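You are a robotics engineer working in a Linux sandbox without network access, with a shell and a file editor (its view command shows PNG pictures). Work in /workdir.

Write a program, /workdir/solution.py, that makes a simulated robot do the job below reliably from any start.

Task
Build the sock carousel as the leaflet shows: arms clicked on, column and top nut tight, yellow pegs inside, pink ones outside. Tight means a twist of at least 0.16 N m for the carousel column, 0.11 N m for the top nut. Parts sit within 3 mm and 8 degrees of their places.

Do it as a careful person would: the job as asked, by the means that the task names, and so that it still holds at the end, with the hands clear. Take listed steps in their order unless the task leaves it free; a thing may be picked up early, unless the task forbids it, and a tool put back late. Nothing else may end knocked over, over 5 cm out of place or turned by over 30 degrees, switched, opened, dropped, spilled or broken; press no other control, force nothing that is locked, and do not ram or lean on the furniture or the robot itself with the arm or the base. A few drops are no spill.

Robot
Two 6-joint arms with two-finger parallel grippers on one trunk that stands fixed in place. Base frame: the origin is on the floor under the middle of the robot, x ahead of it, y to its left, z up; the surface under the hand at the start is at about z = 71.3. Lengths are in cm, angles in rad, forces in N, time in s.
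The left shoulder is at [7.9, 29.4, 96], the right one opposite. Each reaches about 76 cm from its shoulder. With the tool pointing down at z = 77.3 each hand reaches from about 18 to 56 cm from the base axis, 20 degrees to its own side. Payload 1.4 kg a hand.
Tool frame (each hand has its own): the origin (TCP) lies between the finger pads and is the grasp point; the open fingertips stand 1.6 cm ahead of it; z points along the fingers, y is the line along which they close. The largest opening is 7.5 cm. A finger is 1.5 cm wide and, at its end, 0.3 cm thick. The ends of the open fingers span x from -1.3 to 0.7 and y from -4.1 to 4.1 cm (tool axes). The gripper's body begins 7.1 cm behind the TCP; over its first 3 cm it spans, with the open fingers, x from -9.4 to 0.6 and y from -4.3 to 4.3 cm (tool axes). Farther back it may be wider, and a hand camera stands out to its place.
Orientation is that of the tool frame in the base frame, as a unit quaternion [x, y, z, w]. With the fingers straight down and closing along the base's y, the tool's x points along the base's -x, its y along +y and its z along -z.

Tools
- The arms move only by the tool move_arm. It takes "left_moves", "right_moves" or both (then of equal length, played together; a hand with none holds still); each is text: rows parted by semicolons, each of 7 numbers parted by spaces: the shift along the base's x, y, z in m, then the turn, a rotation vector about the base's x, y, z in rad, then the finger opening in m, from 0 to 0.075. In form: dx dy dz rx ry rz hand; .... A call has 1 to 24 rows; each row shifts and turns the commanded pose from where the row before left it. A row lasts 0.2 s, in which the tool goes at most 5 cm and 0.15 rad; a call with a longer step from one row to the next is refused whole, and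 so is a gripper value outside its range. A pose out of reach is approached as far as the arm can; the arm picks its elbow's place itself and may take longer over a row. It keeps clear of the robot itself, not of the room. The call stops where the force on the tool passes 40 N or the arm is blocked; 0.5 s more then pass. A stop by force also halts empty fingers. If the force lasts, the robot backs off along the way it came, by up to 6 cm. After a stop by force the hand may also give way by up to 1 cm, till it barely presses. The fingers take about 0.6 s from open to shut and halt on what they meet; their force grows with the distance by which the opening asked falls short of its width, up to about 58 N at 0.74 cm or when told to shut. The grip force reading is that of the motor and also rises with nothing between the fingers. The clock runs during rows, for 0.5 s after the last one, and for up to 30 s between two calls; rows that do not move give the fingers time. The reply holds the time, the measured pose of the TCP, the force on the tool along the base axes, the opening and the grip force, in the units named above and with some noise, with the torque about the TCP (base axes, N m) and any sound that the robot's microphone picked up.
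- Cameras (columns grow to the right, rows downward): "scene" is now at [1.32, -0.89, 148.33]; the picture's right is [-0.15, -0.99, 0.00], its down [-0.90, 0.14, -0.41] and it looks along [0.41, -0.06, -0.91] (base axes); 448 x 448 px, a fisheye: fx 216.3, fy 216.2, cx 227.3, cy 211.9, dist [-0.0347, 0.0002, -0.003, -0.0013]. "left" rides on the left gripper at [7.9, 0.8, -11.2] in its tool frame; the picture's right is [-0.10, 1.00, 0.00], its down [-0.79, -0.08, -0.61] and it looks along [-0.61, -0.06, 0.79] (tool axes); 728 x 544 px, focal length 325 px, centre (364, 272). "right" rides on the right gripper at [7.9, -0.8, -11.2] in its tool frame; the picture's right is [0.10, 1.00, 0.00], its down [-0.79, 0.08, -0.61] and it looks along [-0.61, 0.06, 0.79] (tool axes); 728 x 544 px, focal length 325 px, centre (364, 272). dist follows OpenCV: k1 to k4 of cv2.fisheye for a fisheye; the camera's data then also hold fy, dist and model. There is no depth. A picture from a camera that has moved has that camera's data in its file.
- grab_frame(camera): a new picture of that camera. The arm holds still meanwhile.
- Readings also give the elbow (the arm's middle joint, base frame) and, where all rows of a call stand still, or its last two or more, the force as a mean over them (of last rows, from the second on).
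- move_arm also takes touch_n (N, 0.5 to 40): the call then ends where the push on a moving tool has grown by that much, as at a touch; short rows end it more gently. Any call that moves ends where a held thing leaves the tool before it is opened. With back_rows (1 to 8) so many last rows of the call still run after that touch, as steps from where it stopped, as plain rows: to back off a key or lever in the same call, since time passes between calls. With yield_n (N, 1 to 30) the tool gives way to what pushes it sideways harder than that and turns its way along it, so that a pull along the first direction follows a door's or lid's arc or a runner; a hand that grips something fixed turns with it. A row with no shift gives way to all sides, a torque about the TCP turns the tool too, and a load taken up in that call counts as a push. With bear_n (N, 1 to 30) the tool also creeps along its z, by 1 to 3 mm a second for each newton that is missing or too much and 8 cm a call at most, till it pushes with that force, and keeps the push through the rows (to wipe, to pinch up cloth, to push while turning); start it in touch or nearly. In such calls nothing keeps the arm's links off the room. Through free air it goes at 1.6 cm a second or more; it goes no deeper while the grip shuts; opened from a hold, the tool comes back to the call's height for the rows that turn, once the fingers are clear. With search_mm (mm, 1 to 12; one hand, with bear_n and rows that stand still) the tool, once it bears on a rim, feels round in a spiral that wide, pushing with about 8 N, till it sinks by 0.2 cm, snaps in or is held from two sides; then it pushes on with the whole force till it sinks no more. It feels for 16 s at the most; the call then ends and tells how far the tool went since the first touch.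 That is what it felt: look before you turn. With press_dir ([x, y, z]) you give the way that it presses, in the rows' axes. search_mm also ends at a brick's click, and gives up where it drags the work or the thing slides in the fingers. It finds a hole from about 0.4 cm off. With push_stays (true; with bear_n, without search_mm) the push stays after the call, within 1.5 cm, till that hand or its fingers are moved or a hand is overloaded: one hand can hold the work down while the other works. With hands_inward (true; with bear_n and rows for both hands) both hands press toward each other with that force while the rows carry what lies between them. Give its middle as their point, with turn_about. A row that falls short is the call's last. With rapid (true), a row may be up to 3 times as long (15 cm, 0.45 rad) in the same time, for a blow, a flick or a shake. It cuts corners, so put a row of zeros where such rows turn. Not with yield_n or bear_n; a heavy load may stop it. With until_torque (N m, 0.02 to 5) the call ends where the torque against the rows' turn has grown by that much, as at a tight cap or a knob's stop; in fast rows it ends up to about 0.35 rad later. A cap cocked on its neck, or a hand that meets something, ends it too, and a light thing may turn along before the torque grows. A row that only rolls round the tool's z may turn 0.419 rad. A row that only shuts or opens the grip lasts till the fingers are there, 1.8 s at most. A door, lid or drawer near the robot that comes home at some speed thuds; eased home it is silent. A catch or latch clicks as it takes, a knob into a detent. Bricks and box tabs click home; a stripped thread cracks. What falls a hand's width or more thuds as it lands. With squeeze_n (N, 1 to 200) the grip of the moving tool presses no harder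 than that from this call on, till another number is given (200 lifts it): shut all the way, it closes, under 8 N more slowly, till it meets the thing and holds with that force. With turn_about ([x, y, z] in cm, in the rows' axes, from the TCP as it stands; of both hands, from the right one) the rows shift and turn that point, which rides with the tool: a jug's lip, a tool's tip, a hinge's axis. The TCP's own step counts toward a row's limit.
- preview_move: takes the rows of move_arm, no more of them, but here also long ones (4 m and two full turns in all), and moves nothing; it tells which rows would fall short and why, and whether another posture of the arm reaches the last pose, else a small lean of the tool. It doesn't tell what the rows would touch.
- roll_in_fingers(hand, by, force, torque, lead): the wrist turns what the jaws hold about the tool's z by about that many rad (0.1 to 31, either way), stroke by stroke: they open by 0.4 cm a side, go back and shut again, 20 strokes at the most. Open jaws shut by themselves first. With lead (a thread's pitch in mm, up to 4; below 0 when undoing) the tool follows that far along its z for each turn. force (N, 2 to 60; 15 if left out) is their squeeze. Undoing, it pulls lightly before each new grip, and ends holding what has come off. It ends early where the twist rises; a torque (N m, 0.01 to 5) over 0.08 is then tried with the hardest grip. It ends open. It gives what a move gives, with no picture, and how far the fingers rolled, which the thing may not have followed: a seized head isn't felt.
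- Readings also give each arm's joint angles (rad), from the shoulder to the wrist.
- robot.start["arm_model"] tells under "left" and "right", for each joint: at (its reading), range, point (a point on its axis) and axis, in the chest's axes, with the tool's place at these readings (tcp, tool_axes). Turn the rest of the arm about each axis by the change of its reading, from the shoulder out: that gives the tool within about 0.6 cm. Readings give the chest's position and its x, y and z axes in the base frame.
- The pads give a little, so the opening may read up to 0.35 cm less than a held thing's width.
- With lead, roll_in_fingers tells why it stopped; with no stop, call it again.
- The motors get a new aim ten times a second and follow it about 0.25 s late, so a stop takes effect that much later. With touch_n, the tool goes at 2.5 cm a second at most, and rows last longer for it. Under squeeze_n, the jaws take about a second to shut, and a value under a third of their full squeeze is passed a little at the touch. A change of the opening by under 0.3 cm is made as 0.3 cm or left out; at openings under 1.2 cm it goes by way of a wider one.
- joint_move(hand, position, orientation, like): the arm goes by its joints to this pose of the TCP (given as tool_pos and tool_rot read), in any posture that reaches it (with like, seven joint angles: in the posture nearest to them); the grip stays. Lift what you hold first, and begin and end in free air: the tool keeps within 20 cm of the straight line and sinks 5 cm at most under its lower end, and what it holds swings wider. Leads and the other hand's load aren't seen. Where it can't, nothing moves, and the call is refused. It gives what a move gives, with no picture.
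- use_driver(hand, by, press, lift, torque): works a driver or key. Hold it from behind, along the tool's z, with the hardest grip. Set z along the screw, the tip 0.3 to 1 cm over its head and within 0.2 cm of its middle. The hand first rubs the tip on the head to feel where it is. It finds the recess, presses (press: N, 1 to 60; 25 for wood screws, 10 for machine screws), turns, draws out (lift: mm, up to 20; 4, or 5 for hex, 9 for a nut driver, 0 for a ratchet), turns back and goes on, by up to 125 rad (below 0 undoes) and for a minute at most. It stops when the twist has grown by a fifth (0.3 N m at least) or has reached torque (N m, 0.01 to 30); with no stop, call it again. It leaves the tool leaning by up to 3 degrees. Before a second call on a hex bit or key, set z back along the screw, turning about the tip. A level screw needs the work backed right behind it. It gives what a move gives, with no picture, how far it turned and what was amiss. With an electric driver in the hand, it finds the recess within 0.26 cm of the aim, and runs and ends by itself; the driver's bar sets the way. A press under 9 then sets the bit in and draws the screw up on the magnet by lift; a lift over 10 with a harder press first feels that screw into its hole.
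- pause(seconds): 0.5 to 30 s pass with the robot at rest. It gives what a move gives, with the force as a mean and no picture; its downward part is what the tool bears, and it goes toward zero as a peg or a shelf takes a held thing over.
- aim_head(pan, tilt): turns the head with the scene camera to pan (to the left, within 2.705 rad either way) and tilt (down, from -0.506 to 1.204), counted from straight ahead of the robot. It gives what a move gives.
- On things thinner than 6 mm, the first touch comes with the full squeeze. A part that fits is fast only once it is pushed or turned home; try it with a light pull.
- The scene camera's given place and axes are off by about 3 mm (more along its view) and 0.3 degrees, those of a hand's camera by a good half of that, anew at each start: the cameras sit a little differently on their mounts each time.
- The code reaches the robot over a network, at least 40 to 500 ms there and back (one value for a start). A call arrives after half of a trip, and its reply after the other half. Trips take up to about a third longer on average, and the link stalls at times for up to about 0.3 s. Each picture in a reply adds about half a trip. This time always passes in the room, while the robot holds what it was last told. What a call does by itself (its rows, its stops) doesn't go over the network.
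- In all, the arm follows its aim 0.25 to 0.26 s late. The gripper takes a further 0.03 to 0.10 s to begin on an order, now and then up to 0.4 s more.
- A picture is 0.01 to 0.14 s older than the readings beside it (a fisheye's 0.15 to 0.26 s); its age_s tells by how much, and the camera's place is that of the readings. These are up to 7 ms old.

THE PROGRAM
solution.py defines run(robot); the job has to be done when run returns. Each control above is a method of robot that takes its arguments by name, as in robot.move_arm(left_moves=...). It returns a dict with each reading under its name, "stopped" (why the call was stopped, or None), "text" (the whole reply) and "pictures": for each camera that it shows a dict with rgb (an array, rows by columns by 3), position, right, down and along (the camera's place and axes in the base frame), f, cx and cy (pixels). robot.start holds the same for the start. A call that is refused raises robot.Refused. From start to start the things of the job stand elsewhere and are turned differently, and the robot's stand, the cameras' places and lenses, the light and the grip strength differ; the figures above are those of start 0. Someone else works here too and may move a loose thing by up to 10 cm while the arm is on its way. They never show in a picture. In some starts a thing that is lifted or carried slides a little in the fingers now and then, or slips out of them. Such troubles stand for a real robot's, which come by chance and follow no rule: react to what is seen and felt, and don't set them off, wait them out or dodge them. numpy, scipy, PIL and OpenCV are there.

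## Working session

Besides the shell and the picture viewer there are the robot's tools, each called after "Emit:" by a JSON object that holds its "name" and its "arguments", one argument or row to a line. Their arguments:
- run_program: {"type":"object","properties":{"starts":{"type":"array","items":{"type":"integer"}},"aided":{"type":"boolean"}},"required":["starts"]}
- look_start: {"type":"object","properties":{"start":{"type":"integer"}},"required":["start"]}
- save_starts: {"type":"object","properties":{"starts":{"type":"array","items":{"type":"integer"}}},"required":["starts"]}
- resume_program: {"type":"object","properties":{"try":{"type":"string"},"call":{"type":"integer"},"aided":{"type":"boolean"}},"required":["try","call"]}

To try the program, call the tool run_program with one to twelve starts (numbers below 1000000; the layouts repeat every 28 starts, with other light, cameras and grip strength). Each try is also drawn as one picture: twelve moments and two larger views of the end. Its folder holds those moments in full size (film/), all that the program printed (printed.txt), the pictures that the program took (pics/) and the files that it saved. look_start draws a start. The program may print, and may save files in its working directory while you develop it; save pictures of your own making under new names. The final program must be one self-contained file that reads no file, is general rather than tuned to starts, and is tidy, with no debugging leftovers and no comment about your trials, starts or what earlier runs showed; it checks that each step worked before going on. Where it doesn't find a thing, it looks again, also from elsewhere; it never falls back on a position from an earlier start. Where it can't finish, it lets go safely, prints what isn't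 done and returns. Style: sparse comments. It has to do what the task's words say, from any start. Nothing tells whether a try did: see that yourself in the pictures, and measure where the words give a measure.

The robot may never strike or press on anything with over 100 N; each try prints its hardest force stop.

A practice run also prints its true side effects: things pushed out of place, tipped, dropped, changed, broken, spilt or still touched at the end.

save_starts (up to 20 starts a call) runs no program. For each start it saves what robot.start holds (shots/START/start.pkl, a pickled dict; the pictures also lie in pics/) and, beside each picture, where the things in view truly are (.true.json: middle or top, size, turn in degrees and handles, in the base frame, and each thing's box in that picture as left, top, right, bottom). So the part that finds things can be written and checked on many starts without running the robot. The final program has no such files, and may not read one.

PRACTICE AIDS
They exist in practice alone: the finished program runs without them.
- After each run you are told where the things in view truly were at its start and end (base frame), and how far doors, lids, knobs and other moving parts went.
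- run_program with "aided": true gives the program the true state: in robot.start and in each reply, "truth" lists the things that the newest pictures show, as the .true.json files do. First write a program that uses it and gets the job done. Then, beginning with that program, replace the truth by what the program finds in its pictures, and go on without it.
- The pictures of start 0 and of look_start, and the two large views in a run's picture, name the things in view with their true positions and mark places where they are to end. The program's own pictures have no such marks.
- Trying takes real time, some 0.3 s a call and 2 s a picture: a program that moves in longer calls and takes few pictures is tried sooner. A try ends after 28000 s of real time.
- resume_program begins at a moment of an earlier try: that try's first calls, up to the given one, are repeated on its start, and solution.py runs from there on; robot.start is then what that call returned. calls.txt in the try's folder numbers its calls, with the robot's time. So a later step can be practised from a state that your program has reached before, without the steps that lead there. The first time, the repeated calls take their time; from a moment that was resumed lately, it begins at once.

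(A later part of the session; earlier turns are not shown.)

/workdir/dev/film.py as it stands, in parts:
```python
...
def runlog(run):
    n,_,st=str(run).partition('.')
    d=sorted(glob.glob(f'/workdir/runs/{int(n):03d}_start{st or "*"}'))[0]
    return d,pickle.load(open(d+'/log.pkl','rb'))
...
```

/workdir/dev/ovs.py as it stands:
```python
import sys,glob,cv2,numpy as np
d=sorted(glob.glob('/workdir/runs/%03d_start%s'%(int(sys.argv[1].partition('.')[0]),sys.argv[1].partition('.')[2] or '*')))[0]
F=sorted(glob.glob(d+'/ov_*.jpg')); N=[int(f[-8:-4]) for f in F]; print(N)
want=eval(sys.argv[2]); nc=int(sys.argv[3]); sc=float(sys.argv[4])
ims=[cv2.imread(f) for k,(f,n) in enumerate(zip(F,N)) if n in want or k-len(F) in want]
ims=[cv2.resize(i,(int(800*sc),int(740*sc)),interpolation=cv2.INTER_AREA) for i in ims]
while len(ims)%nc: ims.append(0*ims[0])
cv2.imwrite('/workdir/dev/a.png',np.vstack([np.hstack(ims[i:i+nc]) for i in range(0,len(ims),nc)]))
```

```bash
cd /workdir; sed -n 258,293p dev/src/h_build.py; cat dev/src/e_space.py
```

```text
        self.scan(hand)

    def aim_load(self, hand, index, turn=0.0):
        """Looks at the load and the carousel; gives the pose of the load's slot."""
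        hand.check_load()
        picture, kind = hand.look(), hand.load.kind
        held = regard_load(hand, picture)
        slot = self.carousel.sight(picture, kind, index, turn)
        debug(hand, picture, held, *LAST)
        return kind.like(slot, held.frame)

    def enter(self, hand, index):
        """Lines the load up over its slot and dips it past the rim, a little to the side if it has met the rim."""
        load, fitting = hand.load, FITTINGS[hand.load.kind]
        lip, turn = pose(fitting.lip), 0.2
        for along, across in PECKS:
            for look in range(4):
                slot = self.aim_load(hand, index, turn * (look == 0))
                rim, tip = shifted(slot, fitting.entry * Z) @ lip, load.seat @ lip
                sight = unit((rim[:3, 3] - point(hand.here, hand.lens()[:3, 3])) * (X + Y))
                aim = tip, shifted(rim, 0.07 * (along * sight + across * np.cross(Z, sight))), 0.45, fitting.slack
                miss = hand.miss(*aim)[0]
                trace('   miss', miss)
                if look and length(miss) < 0.8 + 0.25 * look:
                    break
                if length(miss) > 4:
                    hand.settle(shifted(rim, 0.55 * Z) @ inverse(tip), 0.3, 2)
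                hand.trim(*aim)
            hand.dip(tip, (hand.here @ tip)[2, 3] - rim[2, 3] + 0.85)
            sunk = rim[2, 3] - (hand.here @ tip)[2, 3]
            trace('dip', sunk, hand.force, near(hand.robot, load.kind.name.split()[-1], rim[:3, 3], 5))
            if sunk > 0.4:
                return slot
            hand.slide(shifted(hand.here, 0.8 * Z), 0.5)
        raise Trouble('the %s does not go in' % load.kind.name)

# ---------------------------------------------------------------- free space

def skin(solid, sides, spacing):
    """Points over the side faces of a lofted solid."""
    levels, points = solid.reshape(-1, sides, 3), []
    for low, high in zip(levels, levels[1:]):
        for outline in np.linspace(low, high, int(np.ceil(abs(high[0, 2] - low[0, 2]) / spacing)) + 1):
            for a, b in zip(outline, np.roll(outline, -1, 0)):
                points.append(np.linspace(a, b, int(np.ceil(length(b - a) / spacing)), endpoint=False))
    points = np.vstack(points)
    return points[np.unique(np.round(points / (0.4 * spacing)), axis=0, return_index=True)[1]]


def cloud(shape, spacing):
    return np.vstack([skin(solid, (solid[:, 2] == solid[0, 2]).sum(), spacing) for solid in shape.solids])


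def box_points(low, high, spacing):
    ticks = [np.linspace(a, b, int(np.ceil((b - a) / spacing)) + 1) for a, b in zip(low, high)]
    points = np.stack(np.meshgrid(*ticks), -1).reshape(-1, 3)
    return points[((points == low) | (points == high)).any(1)]


FINGER_POINTS = {side: np.vstack([skin(solid, 4, spacing) for solid, spacing in zip(finger.solids, (0.6, 0.8, 1.1, 1.6))])
                 for side, finger in FINGERS.items()}
BODY_POINTS = np.vstack([box_points((-10.3, -5, -8.6), (0.6, 5, -5.9), 1.7),
                         carry(pose([8.6, 0, -12], -0.66 * Y), box_points((-1.25, -2.1, -1.25), (1.25, 2.1, 1.25), 1.4)),
                         np.linspace((-1, 0, -13), (7, 0, -12), 6),
                         *[ring(3.2, z, 8) - 4.4 * X for z in (-11, -14, -17)]])
MOTOR_POINTS = box_points((-10.5, -3.2, -4.5), (3.2, 3.2, 2.3), 3.5)
BALL = 4 * np.array([X, -X, Y, -Y, -Z])
WIDE = 7.5
MARGINS = (0.1, 0.3, 0.6, 1.0, 2.0)


def hand_points(opening, load=None):
    fingers = [points + side * opening / 2 * Y for side, points in FINGER_POINTS.items()]
    return np.vstack(fingers + [BODY_POINTS] + ([] if load is None else [load]))


class Heights:
    """The height of whatever stands on each spot, widened by each of MARGINS."""
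    STEP, CORNER, SIZE = 0.2, np.array([-20.0, -95.0]), (600, 900)

    def __init__(self, ground, bodies=()):
        self.top = ground.copy()
        for shape, frame in bodies:
            for solid in shape.solids:
                points = carry(frame, solid)
                cells = (points[:, :2] - self.CORNER) / self.STEP
                low = np.floor(cells.min(0)).astype(int).clip(0, np.array(self.SIZE) - 1)
                patch = self.top[low[0]:int(cells[:, 0].max()) + 2, low[1]:int(cells[:, 1].max()) + 2]
                mask = np.zeros(patch.shape, np.uint8)
                if mask.size:
                    cv2.fillConvexPoly(mask, cv2.convexHull(np.int32((cells - low)[:, ::-1] * 16)), 1, cv2.LINE_8, 4)
                    patch[mask > 0] = np.maximum(patch[mask > 0], points[:, 2].max())
        self.layers = np.array([cv2.dilate(self.top, cv2.getStructuringElement(
            cv2.MORPH_ELLIPSE, (2 * int(margin / self.STEP + 0.1) + 1,) * 2)) for margin in MARGINS])

    @classmethod
    def ground(cls, room, arms):
        spots = np.dstack(np.meshgrid(*map(np.arange, cls.SIZE), indexing='ij')) * cls.STEP + cls.CORNER
        table, sheet = ((spots - frame[:2, 3]) @ frame[:2, :2] for frame in (room.table, room.leaflet))
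        top = np.where((table[..., 0] < room.low[0] - 8) | (table[..., 1] > room.high[1] + 2), TABLE + 5, TABLE)
        leaning = (sheet[..., 0] > -0.4) & (sheet[..., 1] > -LEAFLET_HALF - 0.5)
        slope = TABLE + np.minimum(0.9 + LEAFLET_TOP / LEAFLET_DEPTH * sheet[..., 0], 30)
        top[leaning] = np.maximum(top, slope)[leaning]
        top[(table[..., 0] > room.high[0] - 0.5) | (table[..., 1] < room.low[1] + 0.5)] = 250
        top[(spots[..., 0] < 16.3) & (np.abs(spots[..., 1]) < 43.5)] = 86.5
        for arm in arms:
            top[length(spots - arm.shoulder[:2, 3]) < 6] = 100
        top[length(spots) < 7] = 250
        return np.float32(top)

    def clearance(self, points):
        """The largest of MARGINS by which a set of points keeps clear, or 0; over the last two axes."""
        cells = np.round((points[..., :2] - self.CORNER) / self.STEP).astype(int).clip(0, np.array(self.SIZE) - 1)
        index, best = cells[..., 0] * self.SIZE[1] + cells[..., 1], np.zeros(points.shape[:-2])
        for margin, layer in zip(MARGINS, self.layers):
            top = layer.ravel()[index]
            need = np.where(top > TABLE, margin, min(margin, 0.1))
            best[(points[..., 2] > top + need).all(-1)] = margin
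        return best

    def arm_clearance(self, arm, joints, points):
        links = arm.links(np.nan_to_num(joints))
        limbs = [carry(links[3], BALL)] + [point(links[2], share * FOREARM * Z)[..., None, :] + BALL for share in (0.4, 0.7)]
        every = np.concatenate([carry(links[-1], points), carry(links[4], MOTOR_POINTS)] + limbs, -2)
        return self.clearance(every) * (arm.leeway(joints) > 0)


# ---------------------------------------------------------------- ways to hold a part

@dataclass
class Grips:
    """Tool poses in a part's frame, with the width held and the lean away from straight above."""
    frames: np.ndarray
    widths: np.ndarray
    leans: np.ndarray
    costs: np.ndarray

    def __getitem__(self, index):
        return Grips(self.frames[index], self.widths[index], self.leans[index], self.costs[index])

    def __add__(self, other):
        return Grips(*map(np.concatenate, zip(vars(self).values(), vars(other).values())))

    def openings(self, play):
        return np.minimum(self.widths + play * (self.widths > 0), WIDE)


def pinches(place, width, leans, floor=-9.0, pad=(-0.2, 0, 0.7), turn=0.0, cost=0.0):
    """Grips that put a spot of the pads on place; the fingertips stay above floor."""
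    leans = np.radians(leans)
    frames = pose(place, turn * Z) @ about(Y, PI - leans) @ pose(-np.array(pad))
    frames[:, 2, 3] += np.maximum(0, floor - carry(frames, FINGERS[1].solids[0])[..., 2].min(1))
    return Grips(frames, np.full(len(leans), width), leans, cost + 0.5 * leans ** 2)


def touches(leans, rolls):
    """Grips that put the lowest spot of the shut fingertips on the origin."""
    leans, rolls = np.radians(list(product(leans, rolls))).T
    frames = about(Y, PI - leans) @ about(Z, rolls)
    tips = carry(frames, oblong(0.57, 0.3, 1.6, -0.13))
    share = np.exp(-20 * tips[..., 2:])
    frames[:, :3, 3] = -(share * tips).sum(1) / share.sum(1)
    return Grips(frames, 0 * leans, leans, 0.5 * leans ** 2)


def variants(kind, frame):
    """The poses that are the same to a gripper."""
    return frame @ about(Z, yaws(1 if kind is ARM else 2 if kind in PEGS.values() else 36, 2 * PI))


FLAT_LEANS = [-30, -15, 0, 10, 20, 30, 40, 46, 52, 57]
STEEP_LEANS = [-90, -75, -60, -50, -40, -30, -15, 0, 10, 20, 30, 40, 50, 60, 68, 75, 90]
TIPS = (-0.1, 0, 1.2)
PEG_GRIPS = (pinches((0, 0, 4.8), 1.38, STEEP_LEANS[5:], PEG_NECK + 0.25)
             + pinches((0, 0, 4.8), 1.98, STEEP_LEANS[5:], PEG_NECK + 0.25, turn=PI / 2, cost=0.4))
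GRIPS = {COLUMN: (pinches((0, 0, 7.0), 2.64, [0], pad=(0, 0, 0.8))
                  + pinches((0, 0, 5.5), 2.64, [lean for lean in STEEP_LEANS if abs(lean) > 25], pad=(-0.4, 0, 0.6))),
         HUB: pinches((0, 0, 0.5), 5.8, FLAT_LEANS, 0.2),
         NUT: pinches((0, 0, 1.0), 2.85, FLAT_LEANS, 0.5),
         ARM: (pinches((PIN_HOLE + 0.2, 0, 0.5), 1.8, FLAT_LEANS, 0.2)
               + pinches((PIN_HOLE + 0.8, 0, 0.5), 1.8, FLAT_LEANS, 0.2, turn=PI, cost=0.9)),
         **dict.fromkeys(PEGS.values(), PEG_GRIPS)}
# further grips that only serve to move a part about on the table
CROSS_LEANS = [side * lean for side in (-1, 1) for lean in (50, 70, 90, 110, 130)]
SPARE_GRIPS = {COLUMN: [pinches((0, 0, 4.5), 2.64, [-130, -115, -102, 102, 115, 130], pad=(-0.4, 0, 0.6))]
               + [pinches((0, 0, z), 2.64, CROSS_LEANS, pad=TIPS, cost=0.7) for z in (2.2, 4.5, 6.8)],
               HUB: [pinches((-0.9, 0, 0.7), 5.65, FLAT_LEANS[-4:], 0.2, TIPS, cost=0.7)],
               NUT: [pinches((-0.3, 0, 1.5), 2.75, FLAT_LEANS[-6:] + [62], 0.5, TIPS, cost=0.7)],
               ARM: [pinches((x, 0, 0.5), 1.8, FLAT_LEANS[1::2], 0.2, turn=turn) for x in (-1.5, 1, 3.8) for turn in (0, PI)]
               + [pinches((4.3 * side, 0, 0.6), 1.8, FLAT_LEANS[-4:], 0.2, TIPS, PI * (side > 0), 0.7) for side in (-1, 1)],
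               **dict.fromkeys(PEGS.values(), [pinches((0, 0, 4.7), 1.38, STEEP_LEANS[:5]),
                                               pinches((0, 0, 4.7), 1.98, STEEP_LEANS[:5], turn=PI / 2)])}
TOUCHES = touches([0], [0]) + touches([15, 30, 40, 46, 52], [0, -60, 60])
LONG_TOUCHES = TOUCHES + touches([46, 52, 57], [-90, 90])
# where and how the shut fingertips drag a flat part, and the share of their way that it follows
HANDLES = {HUB: [(np.array([HUB_TOP * Z]), TOUCHES, 1), (ring(0.9, HUB_TOP + 0.3, 6), LONG_TOUCHES, 0.6)],
           NUT: [(ring(2.0, NUT_TOP - 0.4, 12), LONG_TOUCHES, 1), (ring(0.7, NUT_TOP, 8), LONG_TOUCHES, 0.4)],
           ARM: [(np.outer(list(PEG_HOLES.values()), X) + ARM_TOP * Z, TOUCHES, 1)]}
STRADDLES = pinches((2, 0, 0.2), 2.4, [-15, 0, 15, 30, 45]) + pinches((2, 0, 0.2), 2.4, [-15, 0, 15, 30, 45], turn=PI)


@dataclass
class Move:
    """Carrying a part with one grip from source to target; index is its slot, unless it is only set down again."""
    cost: float
    part: Part
    hand: 'Hand'
    grip: Grips
    source: np.ndarray
    target: np.ndarray
    index: int = None
    spin: float = 0.0
    share: float = 1.0

    @property
    def way(self):
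        return self.share * (self.target - self.source)[:3, 3]
```

```bash
cd /workdir; awk -F'[][]' '$2>=545 && $2<=700' runs/047_start2/printed.txt | cut -c1-220 | head -120; ls runs/047_start2 | tr '\n' ' '
```

```text
[545] move yellow peg 1.25 left [0.35] [0.06] [1.38] 3 [ 40.06 -12.98  76.64]
[547] confirm yellow peg 0.96 49.00 1.00 [-0.05 -0.04  0.05 -0.   -0.    0.03] [ 0.   -0.   -0.01]
[551] confirm yellow peg 0.94 62.07 1.00 [-0.01  0.1   0.01 -0.   -0.    0.01] [-0.01  0.01  0.01]
[552] pick miss [ 0.09 -0.09 -0.04 -0.01  0.    0.  ]
   [556] met 0.97/57 0.56/61 0.82/251 seat [ 1.94 -0.16  5.83] dz 0.08 spun [-0.08  0.    0.02] [-1.4 -0.4 14.2] [(-167.0, 0)]
[556]    miss [ 4.66  8.33 -3.88  0.48 -0.84 -0.14]
   [562] met 0.91/56 0.64/63 0.85/255 seat [ 1.77 -0.17  5.94] dz 0.10 spun [-0.1   0.01 -0.  ] [-1.2 -0.2 14.3] [(-167.0, 0)]
[562]    miss [-2.06 -4.38  0.51 -0.21  0.52  0.65]
   [568] met 0.84/56 0.65/67 0.81/248 seat [ 2.1  -0.14  5.76] dz 0.05 spun [-0.09 -0.    0.01] [-1.2 -0.4 14.2] [(-167.0, 0)]
[568]    miss [ 3.1  -2.62 -0.26 -0.18 -1.07  0.84]
   [574] met 0.93/56 0.65/62 0.85/250 seat [ 1.87 -0.13  5.89] dz 0.10 spun [-0.09  0.01  0.02] [-1.1 -0.5 14.3] [(-167.0, 0)]
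[574]    miss [-2.11  2.21 -0.02 -0.22  0.85  0.8 ]
[576] dip 0.63 [-2.6  1.3  4.9] [([29.8, 11.0, 89.0], 105.0, 2, 86.3)]
[577] press 6 2.30 [-0.2  1.6 12.3]
[578] press 6 1.16 [-0.2  1.9 11.3]
[579] press 6 0.01 [-0.4  1.1 11.6]
[580] press 6 -0.08 [-0.4  1.7 14.5]
[581] press 9 -0.15 [ 1.3  0.2 19. ]
[582] press 12 -0.23 [-1.7  0.3 21.9]
[583] press 15 -0.53 [ 1.2  0.4 24.1]
[584] seated [ 0.11  0.08  0.12  0.   -0.    0.  ] [-0.7 -0.3 -3.8] [([30.1, 10.9, 85.8], 105.0, 2, 83.1)]
   [588] met 0.67/57 0.82/256 seat  dz 0.04 spun [-0.05  0.05 -0.02] [-0.3 -0.2 15.5] [(-166.0, 0)]
[588] inspect yellow peg 3 0.16 met 0.77 30.00 colour 0.98 0.29
[588] move yellow peg 1.45 left [0.35] [0.06] [1.38] 1 [53.2   4.11 76.65]
[590] confirm yellow peg 0.92 50.89 1.00 [ 0.11  0.01 -0.01 -0.   -0.    0.01] [ 0.   -0.   -0.01]
[593] confirm yellow peg 0.94 62.06 1.00 [-0.15 -0.11 -0.01  0.   -0.    0.  ] [ 0.01 -0.01 -0.01]
[595] pick miss [-0.11  0.05 -0.04  0.    0.   -0.  ]
   [599] met 0.85/57 0.86/106 0.77/286 seat [ 1.95 -0.01  5.76] dz 0.02 spun [0.   0.01 0.09] [-0.1 -0.8 14.8] [(-166.0, 0)]
[599]    miss [ 6.6  26.84 -4.2   0.07 -0.23 -0.57]
   [605] met 0.93/58 0.89/112 0.71/298 seat [ 1.95 -0.04  5.78] dz -0.07 spun [-0.    0.01  0.08] [ 0.2 -0.7 14.5] [(-167.0, 0)]
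[605]    miss [-1.29 -4.75 -0.14 -0.    0.15 -0.38]
   [611] met 0.89/58 0.81/132 0.74/274 seat [ 2.27 -0.13  5.59] dz 0.07 spun [-0.01  0.03  0.12] [-0.7 -0.6 14.4] [(-167.0, 0)]
[611]    miss [ 3.95  8.82  0.3   0.61 -0.58  0.79]
   [614] met 0.95/58 0.82/131 0.70/295 seat [ 2.08 -0.13  5.69] dz 0.05 spun [-0.02  0.03  0.11] [-0.  -0.3 14.2] [(-167.0, 0)]
[614]    miss [-2.64 -4.06 -0.01 -0.21  0.88  0.5 ]
[618] dip 0.16 [-3.2  0.8  4.6] [([27.2, 22.4, 89.5], 103.0, 2, 86.8)]
   [620] met 0.91/58 0.90/131 0.75/294 seat [ 2.   -0.14  5.72] dz -0.05 spun [-0.01  0.02  0.09] [ 0.3 -0.5 14.4] [(-167.0, 0)]
[620]    miss [ 0.27  4.15 -1.59  1.01  0.37  0.35]
   [625] met 0.90/58 0.78/116 0.71/297 seat [ 2.04 -0.14  5.72] dz 0.07 spun [-0.    0.01  0.09] [ 0.1 -0.7 14.4] [(-167.0, 0)]
[625]    miss [ 1.54 -3.09  0.51 -0.08 -0.25  0.17]
   [628] met 0.92/58 0.79/127 0.70/296 seat [ 2.24 -0.11  5.6 ] dz 0.05 spun [ 0.   -0.    0.08] [ 0.  -0.7 14.3] [(-167.0, 0)]
[628]    miss [ 2.03  1.21  0.23 -0.01 -0.83  0.2 ]
   [630] met 0.91/57 0.77/133 0.70/297 seat [ 2.01 -0.14  5.7 ] dz 0.05 spun [-0.    0.01  0.1 ] [ 0.1 -0.6 14.6] [(-167.0, 0)]
[630]    miss [-2.14  0.45 -0.07  0.35  0.9   0.22]
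[632] dip 0.21 [-2.2  0.6  9.8] [([27.1, 22.3, 89.5], 104.0, 1, 86.8)]
   [634] met 0.93/57 0.84/127 0.72/305 seat [ 2.   -0.14  5.73] dz 0.00 spun [0.01 0.02 0.09] [ 0.2 -0.6 14.1] [(-167.0, 0)]
[634]    miss [ 0.84  1.22 -1.04  0.55 -0.11  0.11]
   [639] met 0.88/58 0.88/130 0.72/286 seat [ 2.29 -0.16  5.56] dz -0.01 spun [0.   0.01 0.1 ] [ 0.  -0.5 14. ] [(-167.0, 0)]
[639]    miss [ 2.32  3.23 -0.15  0.75 -1.13  0.76]
   [643] met 0.79/61 0.79/136 0.71/292 seat [ 2.61 -0.11  5.37] dz 0.08 spun [-0.01  0.03  0.11] [-0.2 -0.3 14. ] [(-167.0, 0)]
[643]    miss [ 2.32 -2.4   0.44 -0.34 -0.95  0.89]
   [646] met 0.86/60 0.76/129 0.71/303 seat [ 2.48 -0.09  5.4 ] dz 0.08 spun [-0.02  0.02  0.1 ] [ 0.  -0.3 13.9] [(-167.0, 0)]
[646]    miss [-1.29  0.05 -0.35  0.24  0.76 -0.02]
[649] dip 0.13 [-2.9  1.7  8.8] [([27.2, 22.0, 89.5], 104.0, 5, 86.7)]
   [651] met 0.87/60 0.81/126 0.71/293 seat [ 2.49 -0.09  5.35] dz -0.03 spun [-0.01 -0.    0.09] [ 0.1 -0.3 13.6] [(-167.0, 0)]
[651]    miss [-0.06  2.31 -1.5   0.49  0.08  0.15]
   [656] met 0.89/57 0.86/133 0.73/290 seat [ 2.04 -0.14  5.59] dz -0.01 spun [-0.    0.02  0.12] [ 0.  -0.4 13.8] [(-167.0, 0)]
[656]    miss [-2.78  1.81 -0.14  0.85  1.51  0.53]
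   [661] met 0.89/57 0.87/132 0.73/295 seat [ 2.02 -0.14  5.63] dz -0.03 spun [-0.01  0.01  0.11] [ 0.  -0.4 13.9] [(-167.0, 0)]
[661]    miss [ 0.11 -0.27 -0.28  0.39  0.6   0.56]
[662] dip 0.01 [-3.5  1.4  5.6] [([27.2, 22.4, 89.5], 102.0, 3, 86.8)]
   [664] met 0.90/60 0.87/130 0.75/289 seat [ 2.49 -0.17  5.36] dz 0.01 spun [-0.    0.02  0.12] [ 0.1 -0.4 13.4] [(-167.0, 0)]
[664]    miss [ 4.75  6.1  -1.36  1.32 -1.27  0.35]
   [670] met 0.89/58 0.79/129 0.70/312 seat [ 2.32 -0.12  5.46] dz 0.03 spun [-0.01  0.    0.1 ] [ 0.1 -0.2 13.5] [(-167.0, 0)]
[670]    miss [-1.76 -4.77  0.24 -0.49  0.6   0.6 ]
   [674] met 0.74/62 0.80/132 0.71/293 seat [ 2.68 -0.13  5.26] dz -0.05 spun [ 0.   -0.01  0.09] [ 0.1 -0.  13.2] [(-167.0, 0)]
[674]    miss [ 3.35  5.52 -0.42  0.08 -0.85  0.36]
   [680] met 0.74/62 0.76/128 0.72/309 seat [ 2.85 -0.09  5.18] dz 0.08 spun [-0.   0.   0.1] [-0.1 -0.  13.2] [(-167.0, 0)]
[680]    miss [ 1.45 -3.03  0.78 -0.4  -0.59  0.74]
[682] dip 0.13 [-2.8  2.  10.7] [([27.5, 21.8, 89.5], 106.0, 9, 86.7)]
   [684] met 0.71/62 0.80/135 0.76/291 seat [ 2.94 -0.05  5.13] dz -0.04 spun [0.   0.01 0.11] [ 0.2 -0.6 13.8] [(-167.0, 0)]
[684]    miss [ 0.06 -4.45 -1.22  0.78 -0.15 -0.21]
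   [689] met 0.77/62 0.75/130 0.74/306 seat [ 2.77 -0.14  5.18] dz 0.07 spun [-0.01 -0.01  0.11] [-0.3 -0.4 13.8] [(-167.0, 0)]
[689]    miss [-1.16  3.59  0.09  0.28  0.52  0.23]
   [691] met 0.82/62 0.75/127 0.72/306 seat [ 2.61 -0.11  5.26] dz 0.08 spun [-0.01 -0.02  0.11] [-0.1 -0.3 13.7] [(-167.0, 0)]
[691]    miss [-0.86 -1.23  0.23 -0.04  1.03  0.4 ]
   [696] met 0.88/57 0.79/128 0.73/310 seat [ 2.06 -0.14  5.53] dz 0.09 spun [-0.02 -0.02  0.1 ] [ 0.  -0.3 13.7] [(-167.0, 0)]
[696]    miss [-4.07  2.08  0.32  0.22  3.01  0.03]
[700] dip 0.08 [-3.8  1.3  5.7] [([27.2, 22.1, 89.5], 102.0, 3, 86.8)]
calls.txt film film.png log.pkl ov_0074.jpg ov_0081.jpg ov_0088.jpg ov_0129.jpg ov_0136.jpg ov_0175.jpg ov_0182.jpg ov_0187.jpg ov_0190.jpg ov_0200.jpg ov_0203.jpg ov_0238.jpg ov_0278.jpg ov_0285.jpg ov_0289.jpg ov_0295.jpg ov_0311.jpg ov_0318.jpg ov_0321.jpg ov_0329.jpg ov_0344.jpg ov_0348.jpg ov_0351.jpg ov_0354.jpg ov_0362.jpg ov_0381.jpg ov_0387.jpg ov_0390.jpg ov_0392.jpg ov_0395.jpg ov_0399.jpg ov_0401.jpg ov_0409.jpg ov_0422.jpg ov_0428.jpg ov_0436.jpg ov_0448.jpg ov_0453.jpg ov_0465.jpg ov_0524.jpg ov_0556.jpg ov_0562.jpg ov_0568.jpg ov_0574.jpg ov_0588.jpg ov_0599.jpg ov_0605.jpg ov_0611.jpg ov_0614.jpg ov_0620.jpg ov_0625.jpg ov_0628.jpg ov_0630.jpg ov_0634.jpg ov_0639.jpg ov_0643.jpg ov_0646.jpg ov_0651.jpg ov_0656.jpg ov_0661.jpg ov_0664.jpg ov_0670.jpg ov_0674.jpg ov_0680.jpg ov_0684.jpg ov_0689.jpg ov_0691.jpg ov_0696.jpg ov_0702.jpg ov_0707.jpg ov_0712.jpg ov_0715.jpg ov_0723.jpg ov_0728.jpg ov_0733.jpg ov_0738.jpg ov_0745.jpg ov_0749.jpg ov_0752.jpg ov_0757.jpg ov_0762.jpg ov_0767.jpg ov_0770.jpg ov_0775.jpg ov_0780.jpg ov_0785.jpg ov_0790.jpg ov_0795.jpg ov_0801.jpg ov_0804.jpg ov_0809.jpg ov_0814.jpg ov_0819.jpg ov_0826.jpg ov_0829.jpg ov_0833.jpg ov_0836.jpg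 ov_0866.jpg ov_0873.jpg ov_0878.jpg ov_0883.jpg ov_0896.jpg ov_0910.jpg ov_0914.jpg ov_0919.jpg ov_0924.jpg ov_0931.jpg ov_0933.jpg ov_0938.jpg ov_0941.jpg ov_0946.jpg ov_0951.jpg ov_0956.jpg ov_0959.jpg ov_0962.jpg ov_0967.jpg ov_0970.jpg ov_0973.jpg ov_0978.jpg ov_0981.jpg ov_0984.jpg ov_0989.jpg ov_0992.jpg ov_0998.jpg ov_1003.jpg ov_1006.jpg ov_1010.jpg ov_1015.jpg ov_1017.jpg ov_1024.jpg ov_1029.jpg ov_1032.jpg ov_1036.jpg ov_1038.jpg ov_1041.jpg ov_1046.jpg ov_1049.jpg ov_1054.jpg ov_1059.jpg ov_1062.jpg ov_1067.jpg ov_1072.jpg ov_1077.jpg ov_1084.jpg ov_1089.jpg ov_1094.jpg ov_1118.jpg ov_1123.jpg ov_1128.jpg ov_1133.jpg ov_1137.jpg ov_1142.jpg ov_1145.jpg ov_1150.jpg ov_1154.jpg ov_1157.jpg ov_1162.jpg ov_1167.jpg ov_1170.jpg ov_1175.jpg ov_1180.jpg ov_1185.jpg ov_1188.jpg ov_1193.jpg ov_1198.jpg ov_1203.jpg ov_1210.jpg ov_1215.jpg ov_1220.jpg ov_1222.jpg ov_1225.jpg ov_1230.jpg ov_1235.jpg ov_1240.jpg ov_1243.jpg ov_1248.jpg ov_1253.jpg ov_1258.jpg ov_1265.jpg ov_1270.jpg ov_1275.jpg ov_1280.jpg ov_1287.jpg ov_1292.jpg ov_1297.jpg ov_1300.jpg ov_1306.jpg ov_1311.jpg ov_1316.jpg ov_1336.jpg ov_1341.jpg ov_1353.jpg ov_1360.jpg ov_1370.jpg pics printed.txt solution.py state_1370.pkl state_200.pkl state_265.pkl state_295.pkl state_329.pkl state_362.pkl state_409.pkl state_436.pkl state_44.pkl state_545.pkl state_588.pkl state_62.pkl state_896.pkl 
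```

```bash
cd /workdir; python3 dev/ovs.py 47.2 "[562,574,605,611,628,646]" 3 0.8
```

```text
[74, 81, 88, 129, 136, 175, 182, 187, 190, 200, 203, 238, 278, 285, 289, 295, 311, 318, 321, 329, 344, 348, 351, 354, 362, 381, 387, 390, 392, 395, 399, 401, 409, 422, 428, 436, 448, 453, 465, 524, 556, 562, 568, 574, 588, 599, 605, 611, 614, 620, 625, 628, 630, 634, 639, 643, 646, 651, 656, 661, 664, 670, 674, 680, 684, 689, 691, 696, 702, 707, 712, 715, 723, 728, 733, 738, 745, 749, 752, 757, 762, 767, 770, 775, 780, 785, 790, 795, 801, 804, 809, 814, 819, 826, 829, 833, 836, 866, 873, 878, 883, 896, 910, 914, 919, 924, 931, 933, 938, 941, 946, 951, 956, 959, 962, 967, 970, 973, 978, 981, 984, 989, 992, 998, 1003, 1006, 1010, 1015, 1017, 1024, 1029, 1032, 1036, 1038, 1041, 1046, 1049, 1054, 1059, 1062, 1067, 1072, 1077, 1084, 1089, 1094, 1118, 1123, 1128, 1133, 1137, 1142, 1145, 1150, 1154, 1157, 1162, 1167, 1170, 1175, 1180, 1185, 1188, 1193, 1198, 1203, 1210, 1215, 1220, 1222, 1225, 1230, 1235, 1240, 1243, 1248, 1253, 1258, 1265, 1270, 1275, 1280, 1287, 1292, 1297, 1300, 1306, 1311, 1316, 1336, 1341, 1353, 1360, 1370]
```

View /workdir/dev/a.png

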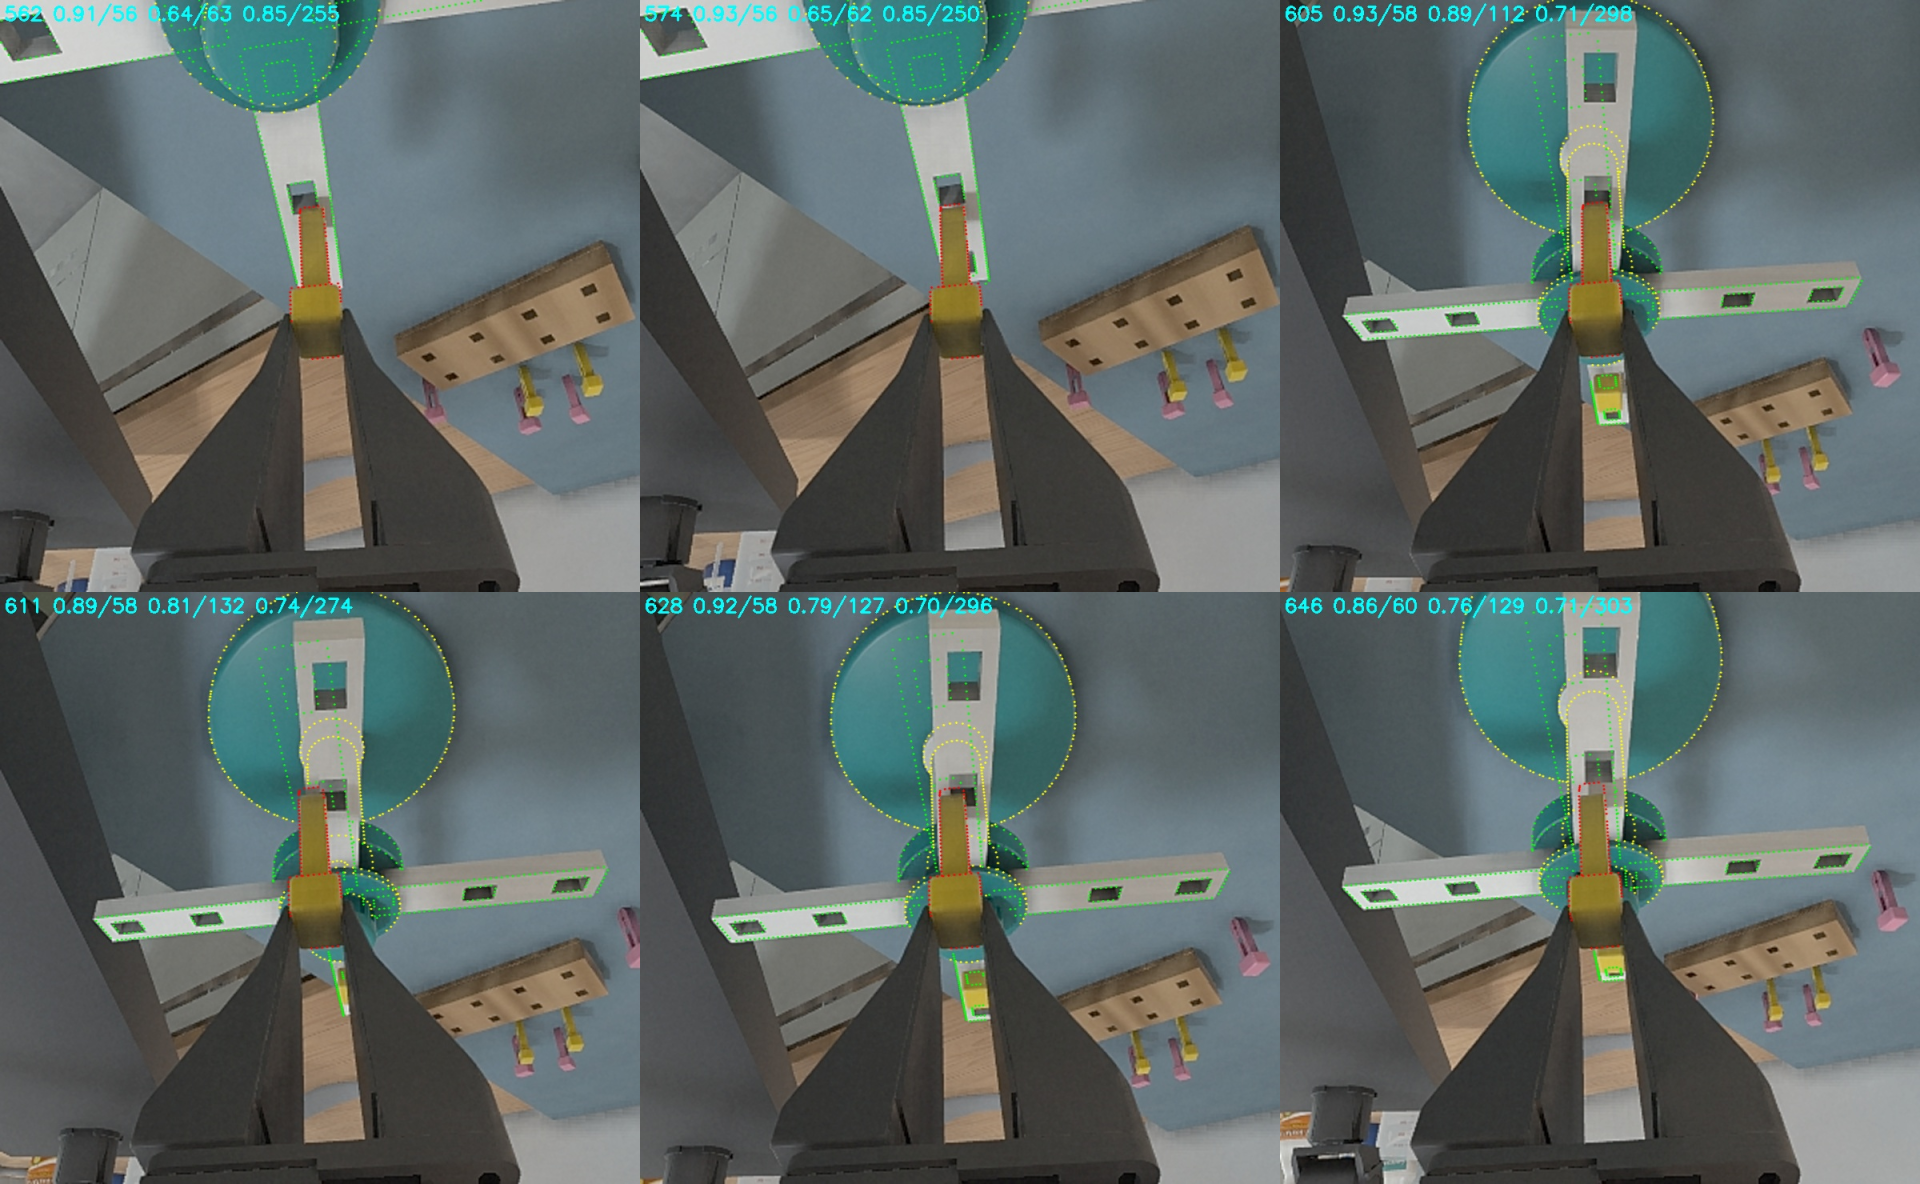

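```bash
cd /workdir; cat > /tmp/t1.py <<'E'
import sys; sys.path.insert(0,'/workdir/dev')
from film import *
for s in (1,2,3,5):
    d,L=runlog('47.%d'%s)
    last={}
    for e in L['log']:
        for t in (e.get('r') or {}).get('truth') or []:
            last[t['name']]=(e['n'],t)
    print(s)
    for k,(n,t) in sorted(last.items()):
        if 'thumb' in k: continue
        print('  ',n,k,t['centre'],t['yaw'],t['tilt'],t['foot_top_z'])
print(t)
E
python3 /tmp/t1.py
```

```text
1
   805 axle cap [54.5, 22.5, 74.7] 90.0 0 [74.0, 75.5]
   798 brake disc [43.0, 33.0, 74.5] -90.0 0 [74.0, 75.0]
   866 carousel arm [43.7, 6.6, 86.4] 3.0 0 [85.9, 86.9]
   866 carousel column [37.8, 6.1, 82.1] 58.0 0 [76.2, 88.1]
   866 carousel hub [37.8, 6.1, 85.8] -83.0 0 [84.7, 86.8]
   865 carousel leaflet [64.5, -4.4, 87.3] -88.0 0 [74.0, 100.5]
   865 crank arm [36.5, 28.3, 75.4] -90.0 0 [74.0, 76.9]
   865 crank grip [43.5, 24.5, 75.7] 90.0 0 [74.0, 77.4]
   864 guide roller [37.5, 60.5, 75.3] -90.0 0 [74.0, 76.6]
   866 peg block [32.5, -29.5, 75.2] -90.0 0 [74.0, 76.4]
   866 pink sock peg [41.5, -10.3, 76.6] 174.0 0 [74.0, 79.3]Traceback (most recent call last):
  File "/tmp/t1.py", line 12, in <module>
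    print('  ',n,k,t['centre'],t['yaw'],t['tilt'],t['foot_top_z'])
                               ~^^^^^^^
KeyError: 'yaw'
```

```bash
cd /workdir; cat > /tmp/t1.py <<'E'
import sys; sys.path.insert(0,'/workdir/dev')
from film import *
for s in (1,2,3,5):
    d,L=runlog('47.%d'%s)
    prev=None
    print('start',s)
    for e in L['log']:
        T=(e.get('r') or {}).get('truth') or []
        hub=[t for t in T if t['name']=='carousel hub' and t['centre'][2]>84]
        arms=[t for t in T if t['name']=='carousel arm' and t['centre'][2]>85 and t['centre'][2]<86.8]
        if hub and arms:
            h=hub[0]
            cur=sorted((round((np.degrees(np.arctan2(t['centre'][1]-h['centre'][1],t['centre'][0]-h['centre'][0]))-h['yaw'])/90)%4,round((t['yaw']-h['yaw']+45)%90-45),t['tilt']) for t in arms)
            key=[(a,b) for a,b,c in cur]
            if prev is None or len(key)>len(prev) or (len(key)==len(prev) and max(abs(a[1]-b[1]) for a,b in zip(key,prev))>1):
                print('  ',e['n'],h['yaw'],h['tilt'],cur); prev=key
E
python3 /tmp/t1.py
```

```text
start 1
   256 -83.0 1 [(3, -3, 1)]
   312 -80.0 0 [(1, -5, 0), (3, -2, 0)]
   370 -82.0 0 [(0, 1, 1), (1, -4, 0), (3, -3, 0)]
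   487 -82.0 2 [(0, 1, 2), (1, -4, 2), (2, 0, 2), (3, -2, 2)]
start 2
   322 -171.0 2 [(0, 1, 2)]
   355 -166.0 3 [(0, 2, 3), (3, -5, 3)]
   402 -170.0 1 [(0, 2, 1), (1, 2, 1), (3, -4, 1)]
   429 -168.0 1 [(0, 2, 1), (1, 2, 1), (2, 0, 1), (3, -4, 1)]
start 3
   292 -35.0 1 [(3, -1, 1)]
   319 -33.0 2 [(1, -3, 2), (3, -1, 2)]
   363 -32.0 1 [(1, -3, 1), (2, -1, 2), (3, -1, 1)]
   391 -35.0 2 [(0, -1, 2), (1, -3, 2), (2, -1, 2), (3, -1, 2)]
start 5
   389 -127.0 1 [(0, 0, 1)]
   420 -125.0 0 [(0, 0, 0), (2, -1, 0)]
   454 -123.0 1 [(0, 0, 1), (2, -1, 1), (3, -5, 1)]
   492 -121.0 1 [(0, 0, 1), (1, 0, 1), (2, -1, 1), (3, -5, 1)]
```

```bash
cd /workdir; cat > /tmp/t2.py <<'E'
import sys; sys.path.insert(0,'/workdir/dev')
from film import *
np.set_printoptions(precision=2,suppress=True,linewidth=220)
for s,rng in ((1,range(298,313)),(2,range(348,362)),(5,range(440,460)),(3,range(312,326))):
    d,L=runlog('47.%d'%s)
    print('start',s)
    for e in L['log']:
        if e['n'] not in rng: continue
        r=e['r']; T=r.get('truth') or []
        kw=e['kw']; h='left' if 'left_moves' in kw or kw.get('hand')=='left' or kw.get('camera')=='left' else 'right'
        hub=[t for t in T if t['name']=='carousel hub' and t['centre'][2]>84]
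        arms=[t for t in T if t['name']=='carousel arm' and t['centre'][2]>85]
        if hub and arms:
            H=hub[0]; a=min(arms,key=lambda t:np.linalg.norm(np.array(t['centre'])-r.get(h+'_tool_pos',last if 'last' in dir() else 0)))
            if h+'_tool_pos' in r: last=np.array(r[h+'_tool_pos'])
            print('  ',e['n'],e['kind'][:4],h,last,'F',r.get(h+'_wrist_force'),r.get('heard'),'hub',H['yaw'],H['tilt'],'arm',a['centre'],a['yaw'],a['tilt'],'rel',(a['yaw']-H['yaw']+45)%90-45)
E
python3 /tmp/t2.py; awk -F'[][]' '$2>=340 && $2<=362' runs/047_start2/printed.txt | cut -c1-220
```

```text
start 1
   298 move left [39.35  6.51 89.11] F [-0.6, 1.3, -1.6] None hub -83.0 4 arm [43.7, 6.7, 88.0] 5.0 2 rel -2.0
   299 move left [39.51  6.37 89.19] F [0.7, -0.2, -0.9] None hub -83.0 4 arm [43.8, 6.5, 88.1] 5.0 2 rel -2.0
   300 grab left [39.51  6.37 89.19] F None None hub -83.0 4 arm [31.8, 5.5, 86.1] -175.0 4 rel -2.0
   301 move left [39.55  6.4  89.2 ] F [-0.1, -0.8, -0.5] None hub -83.0 4 arm [43.9, 6.6, 88.1] 5.0 2 rel -2.0
   302 move left [39.56  6.39 89.21] F [0.6, 0.1, -0.7] None hub -83.0 4 arm [43.9, 6.6, 88.2] 4.0 2 rel -3.0
   303 move left [39.56  6.4  89.22] F [0.6, -1.1, -0.7] None hub -83.0 4 arm [43.9, 6.6, 88.2] 4.0 2 rel -3.0
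   304 move left [39.56  6.39 89.22] F [1.2, -0.7, -1.5] None hub -83.0 4 arm [43.9, 6.6, 88.2] 4.0 2 rel -3.0
   305 grab left [39.56  6.39 89.22] F None None hub -83.0 4 arm [31.8, 5.5, 86.1] -175.0 4 rel -2.0
   306 move left [39.51  6.39 89.18] F [0.3, -0.5, -0.4] None hub -83.0 4 arm [43.9, 6.5, 88.1] 4.0 2 rel -3.0
   307 move left [39.51  6.37 89.18] F [0.7, -0.5, -1.1] None hub -83.0 4 arm [43.8, 6.5, 88.1] 4.0 2 rel -3.0
   308 move left [39.49  6.36 89.18] F [-0.7, 0.3, -0.9] None hub -83.0 4 arm [43.8, 6.5, 88.1] 4.0 2 rel -3.0
   309 move left [39.49  6.36 89.18] F [-0.4, -0.8, -1.9] None hub -83.0 4 arm [43.8, 6.5, 88.1] 4.0 2 rel -3.0
   310 grab left [39.49  6.36 89.18] F None None hub -83.0 4 arm [31.8, 5.5, 86.1] -175.0 4 rel -2.0
   311 move left [39.35  6.51 87.88] F [-2.0, 1.7, -0.1] None hub -82.0 2 arm [43.7, 6.6, 86.8] 4.0 2 rel -4.0
   312 move left [39.22  6.6  87.6 ] F [1.9, -1.5, 5.9] None hub -80.0 0 arm [43.7, 6.9, 86.6] 5.0 0 rel -5.0
start 2
   348 grab left [39.22  6.6  87.6 ] F None None hub -171.0 4 arm [22.6, 15.6, 86.1] -169.0 4 rel 2.0
   349 move left [27.65 19.64 89.53] F [2.6, -1.1, 1.7] None hub -171.0 4 arm [27.3, 22.4, 87.9] 100.0 5 rel 1.0
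   350 move left [27.85 19.59 89.32] F [0.6, -1.0, 0.7] None hub -171.0 4 arm [27.5, 22.3, 87.8] 100.0 5 rel 1.0
   351 grab left [27.85 19.59 89.32] F None None hub -171.0 4 arm [22.6, 15.6, 86.1] -169.0 4 rel 2.0
   352 move left [27.9  19.59 89.32] F [0.3, 0.7, 0.9] None hub -171.0 4 arm [27.6, 22.4, 87.8] 100.0 5 rel 1.0
   353 move left [27.98 19.67 89.32] F [-1.0, -0.6, 2.0] None hub -171.0 4 arm [27.6, 22.4, 87.8] 99.0 5 rel 0.0
   354 grab left [27.98 19.67 89.32] F None None hub -171.0 4 arm [22.6, 15.6, 86.1] -169.0 4 rel 2.0
   355 move left [27.7  19.74 88.13] F [-2.8, 1.1, 5.1] None hub -166.0 3 arm [27.3, 22.5, 86.7] 99.0 3 rel -5.0
   356 move left [27.51 19.8  88.05] F [2.0, 1.2, 9.7] None hub -165.0 5 arm [27.2, 22.5, 86.5] 100.0 5 rel -5.0
   357 move left [27.48 19.81 87.78] F [-0.9, 1.7, 15.1] snap hub -165.0 5 arm [27.2, 22.5, 86.2] 101.0 5 rel -4.0
   358 move left [27.6  19.68 87.96] F [-0.5, 1.7, -1.6] None hub -165.0 5 arm [27.2, 22.5, 86.3] 100.0 5 rel -5.0
   359 move left [27.8  19.5  88.09] F [-0.3, 1.0, -1.9] None hub -165.0 5 arm [27.2, 22.5, 86.2] 100.0 5 rel -5.0
   360 move left [27.79 19.57 89.59] F [0.6, -0.4, -2.6] None hub -165.0 5 arm [27.2, 22.5, 86.2] 100.0 5 rel -5.0
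   361 move left [27.92 19.56 92.74] F [0.5, 0.3, -2.2] None hub -165.0 5 arm [27.2, 22.5, 86.2] 100.0 5 rel -5.0
start 5
   440 move right [ 33.99 -18.41  88.95] F [1.5, -0.1, -0.6] None hub -125.0 0 arm [31.9, -16.4, 87.7] 141.0 1 rel -4.0
   441 move right [ 33.99 -18.4   88.95] F [0.0, 0.1, -1.2] None hub -125.0 0 arm [31.9, -16.4, 87.7] 141.0 1 rel -4.0
   442 move right [ 33.99 -18.41  88.95] F [0.5, 0.3, -0.6] None hub -125.0 0 arm [31.9, -16.4, 87.7] 141.0 1 rel -4.0
   443 grab right [ 33.99 -18.41  88.95] F None None hub -125.0 0 arm [31.9, -16.4, 87.7] 141.0 1 rel -4.0
   444 move right [ 33.91 -18.23  88.95] F [-0.3, -1.5, -1.1] None hub -125.0 0 arm [31.8, -16.2, 87.7] 141.0 1 rel -4.0
   445 move right [ 33.93 -18.31  88.94] F [0.5, -0.7, -1.4] None hub -125.0 0 arm [31.8, -16.2, 87.7] 142.0 1 rel -3.0
   446 move right [ 33.92 -18.28  88.94] F [0.1, -0.6, 0.0] None hub -125.0 0 arm [31.8, -16.2, 87.7] 142.0 1 rel -3.0
   447 move right [ 33.92 -18.28  88.94] F [0.7, 0.2, -1.1] None hub -125.0 0 arm [31.8, -16.2, 87.7] 142.0 1 rel -3.0
   448 grab right [ 33.92 -18.28  88.94] F None None hub -125.0 0 arm [31.8, -16.2, 87.7] 142.0 1 rel -3.0
   449 move right [ 33.97 -18.35  88.95] F [0.6, -0.3, -1.5] None hub -125.0 0 arm [31.8, -16.3, 87.7] 141.0 1 rel -4.0
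   450 move right [ 33.96 -18.38  88.96] F [1.3, 1.1, -0.5] None hub -125.0 0 arm [31.8, -16.3, 87.7] 142.0 1 rel -3.0
   451 move right [ 33.97 -18.4   88.96] F [0.7, -0.7, -1.6] None hub -125.0 0 arm [31.8, -16.3, 87.7] 142.0 1 rel -3.0
   452 move right [ 33.97 -18.4   88.96] F [0.8, -0.4, -1.6] None hub -125.0 0 arm [31.8, -16.3, 87.7] 142.0 1 rel -3.0
   453 grab right [ 33.97 -18.4   88.96] F None None hub -125.0 0 arm [31.8, -16.3, 87.7] 142.0 1 rel -3.0
   454 move right [ 33.83 -18.39  87.9 ] F [-1.3, -0.5, 1.9] None hub -123.0 1 arm [31.7, -16.4, 86.6] 142.0 1 rel -5.0
   455 move right [ 33.7  -18.5   87.73] F [2.5, 0.9, 7.6] None hub -121.0 1 arm [31.5, -16.5, 86.4] 144.0 1 rel -5.0
   456 move right [ 33.69 -18.59  87.61] F [-1.7, -0.2, 15.8] snap hub -121.0 1 arm [31.5, -16.5, 86.3] 144.0 1 rel -5.0
   457 move right [ 33.79 -18.57  87.67] F [-2.9, -0.8, 2.4] None hub -121.0 1 arm [31.5, -16.5, 86.4] 144.0 1 rel -5.0
   458 move right [ 33.71 -18.44  87.59] F [-2.4, -0.6, -0.2] None hub -121.0 0 arm [31.6, -16.6, 86.4] 144.0 0 rel -5.0
   459 move right [ 33.9  -18.39  89.11] F [-0.5, 0.3, -1.2] None hub -121.0 0 arm [31.6, -16.6, 86.4] 144.0 0 rel -5.0
start 3
   312 move right [38.85 -4.81 89.76] F [1.3, 1.6, -1.1] None hub -34.0 3 arm [41.5, -2.4, 87.9] 55.0 3 rel -1.0
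   313 grab right [38.85 -4.81 89.76] F None None hub -34.0 3 arm [34.4, -12.3, 86.2] -125.0 3 rel -1.0
   314 move right [38.74 -4.67 89.76] F [1.3, 0.8, -0.5] None hub -34.0 3 arm [41.4, -2.3, 87.9] 53.0 3 rel -3.0
   315 move right [38.76 -4.69 89.77] F [3.0, 2.9, 1.2] None hub -34.0 3 arm [41.4, -2.3, 87.9] 54.0 3 rel -2.0
   316 move right [38.74 -4.67 89.76] F [1.2, 0.2, -0.5] None hub -34.0 3 arm [41.4, -2.3, 87.9] 54.0 3 rel -2.0
   317 move right [38.75 -4.68 89.75] F [1.4, 1.3, -1.0] None hub -34.0 3 arm [41.4, -2.3, 87.9] 54.0 3 rel -2.0
   318 grab right [38.75 -4.68 89.75] F None None hub -34.0 3 arm [34.4, -12.3, 86.2] -125.0 3 rel -1.0
   319 move right [38.54 -4.79 88.49] F [-3.1, -2.2, 1.3] None hub -33.0 2 arm [41.2, -2.5, 86.7] 54.0 2 rel -3.0
   320 move right [38.34 -4.69 88.52] F [3.4, 2.5, 7.9] None hub -32.0 2 arm [41.0, -2.4, 86.8] 55.0 2 rel -3.0
   321 move right [38.49 -4.85 88.06] F [-3.5, -0.2, 14.9] snap hub -32.0 0 arm [41.1, -2.3, 86.5] 56.0 1 rel -2.0
   322 move right [38.67 -4.83 88.68] F [-0.8, -0.1, -1.6] None hub -32.0 1 arm [41.1, -2.3, 86.7] 56.0 1 rel -2.0
   323 move right [38.69 -4.85 88.69] F [-0.1, 0.9, -2.2] None hub -32.0 0 arm [41.1, -2.3, 86.4] 56.0 0 rel -2.0
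   324 move right [38.96 -4.7  90.37] F [-1.5, 1.0, -2.1] None hub -32.0 0 arm [41.1, -2.3, 86.4] 56.0 0 rel -2.0
   325 move right [39.14 -4.64 93.54] F [0.4, 0.1, -2.7] None hub -32.0 0 arm [41.1, -2.3, 86.4] 56.0 0 rel -2.0
[340] pick miss [-0.09  0.07 -0.12  0.01  0.   -0.  ]
   [344] met 0.94/185 0.93/74 0.95/156 seat [ 3.38 -0.09  0.27] dz 0.06 spun [ 0.05 -0.07  0.1 ] [ 0.1 -3.3  9.3] [(-171.0, 4)]
[344]    miss [-13.76 -20.88  -2.84  -1.17   0.48  -0.29]
   [348] met 0.92/185 0.91/85 0.95/167 seat [ 3.39 -0.1   0.27] dz -0.04 spun [ 0.04 -0.06  0.17] [-0.2 -3.7 10. ] [(-171.0, 4)]
[348]    miss [3.93 6.15 0.35 0.   0.25 0.72]
   [351] met 0.94/185 0.82/48 0.95/166 seat [ 3.39 -0.11  0.27] dz 0.06 spun [ 0.01 -0.07  0.17] [-0.2 -3.9 10.2] [(-171.0, 4)]
[351]    miss [ 0.96 -1.33  0.13 -0.12 -0.03  0.08]
   [354] met 0.94/187 0.90/49 0.96/163 seat [ 3.39 -0.11  0.27] dz 0.04 spun [ 0.   -0.05  0.18] [-0.3 -3.9 10.2] [(-171.0, 4)]
[354]    miss [-0.19  0.51  0.17  0.02  0.09  0.24]
[355] dip 0.79 [-2.8  1.1  5.1] [([27.3, 22.5, 86.7], 99.0, 3, 86.1)]
[356] push 6 [2.  1.2 9.7] 
[357] push 12 [-0.9  1.7 15.1] snap
[358] seated [-0.25  0.09 -0.11  0.    0.01  0.  ] [-0.5  1.7 -1.6] [([27.2, 22.5, 86.3], 100.0, 5, 85.5)]
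   [362] met 0.90/55 0.75/340 seat  dz -0.04 spun [ 0.03 -0.05  0.14] [-3.1 -3.4 15.9] [(-165.0, 5)]
[362] inspect arm 1 0.04 met 0.40 132.00 colour 0.61 0.81
```

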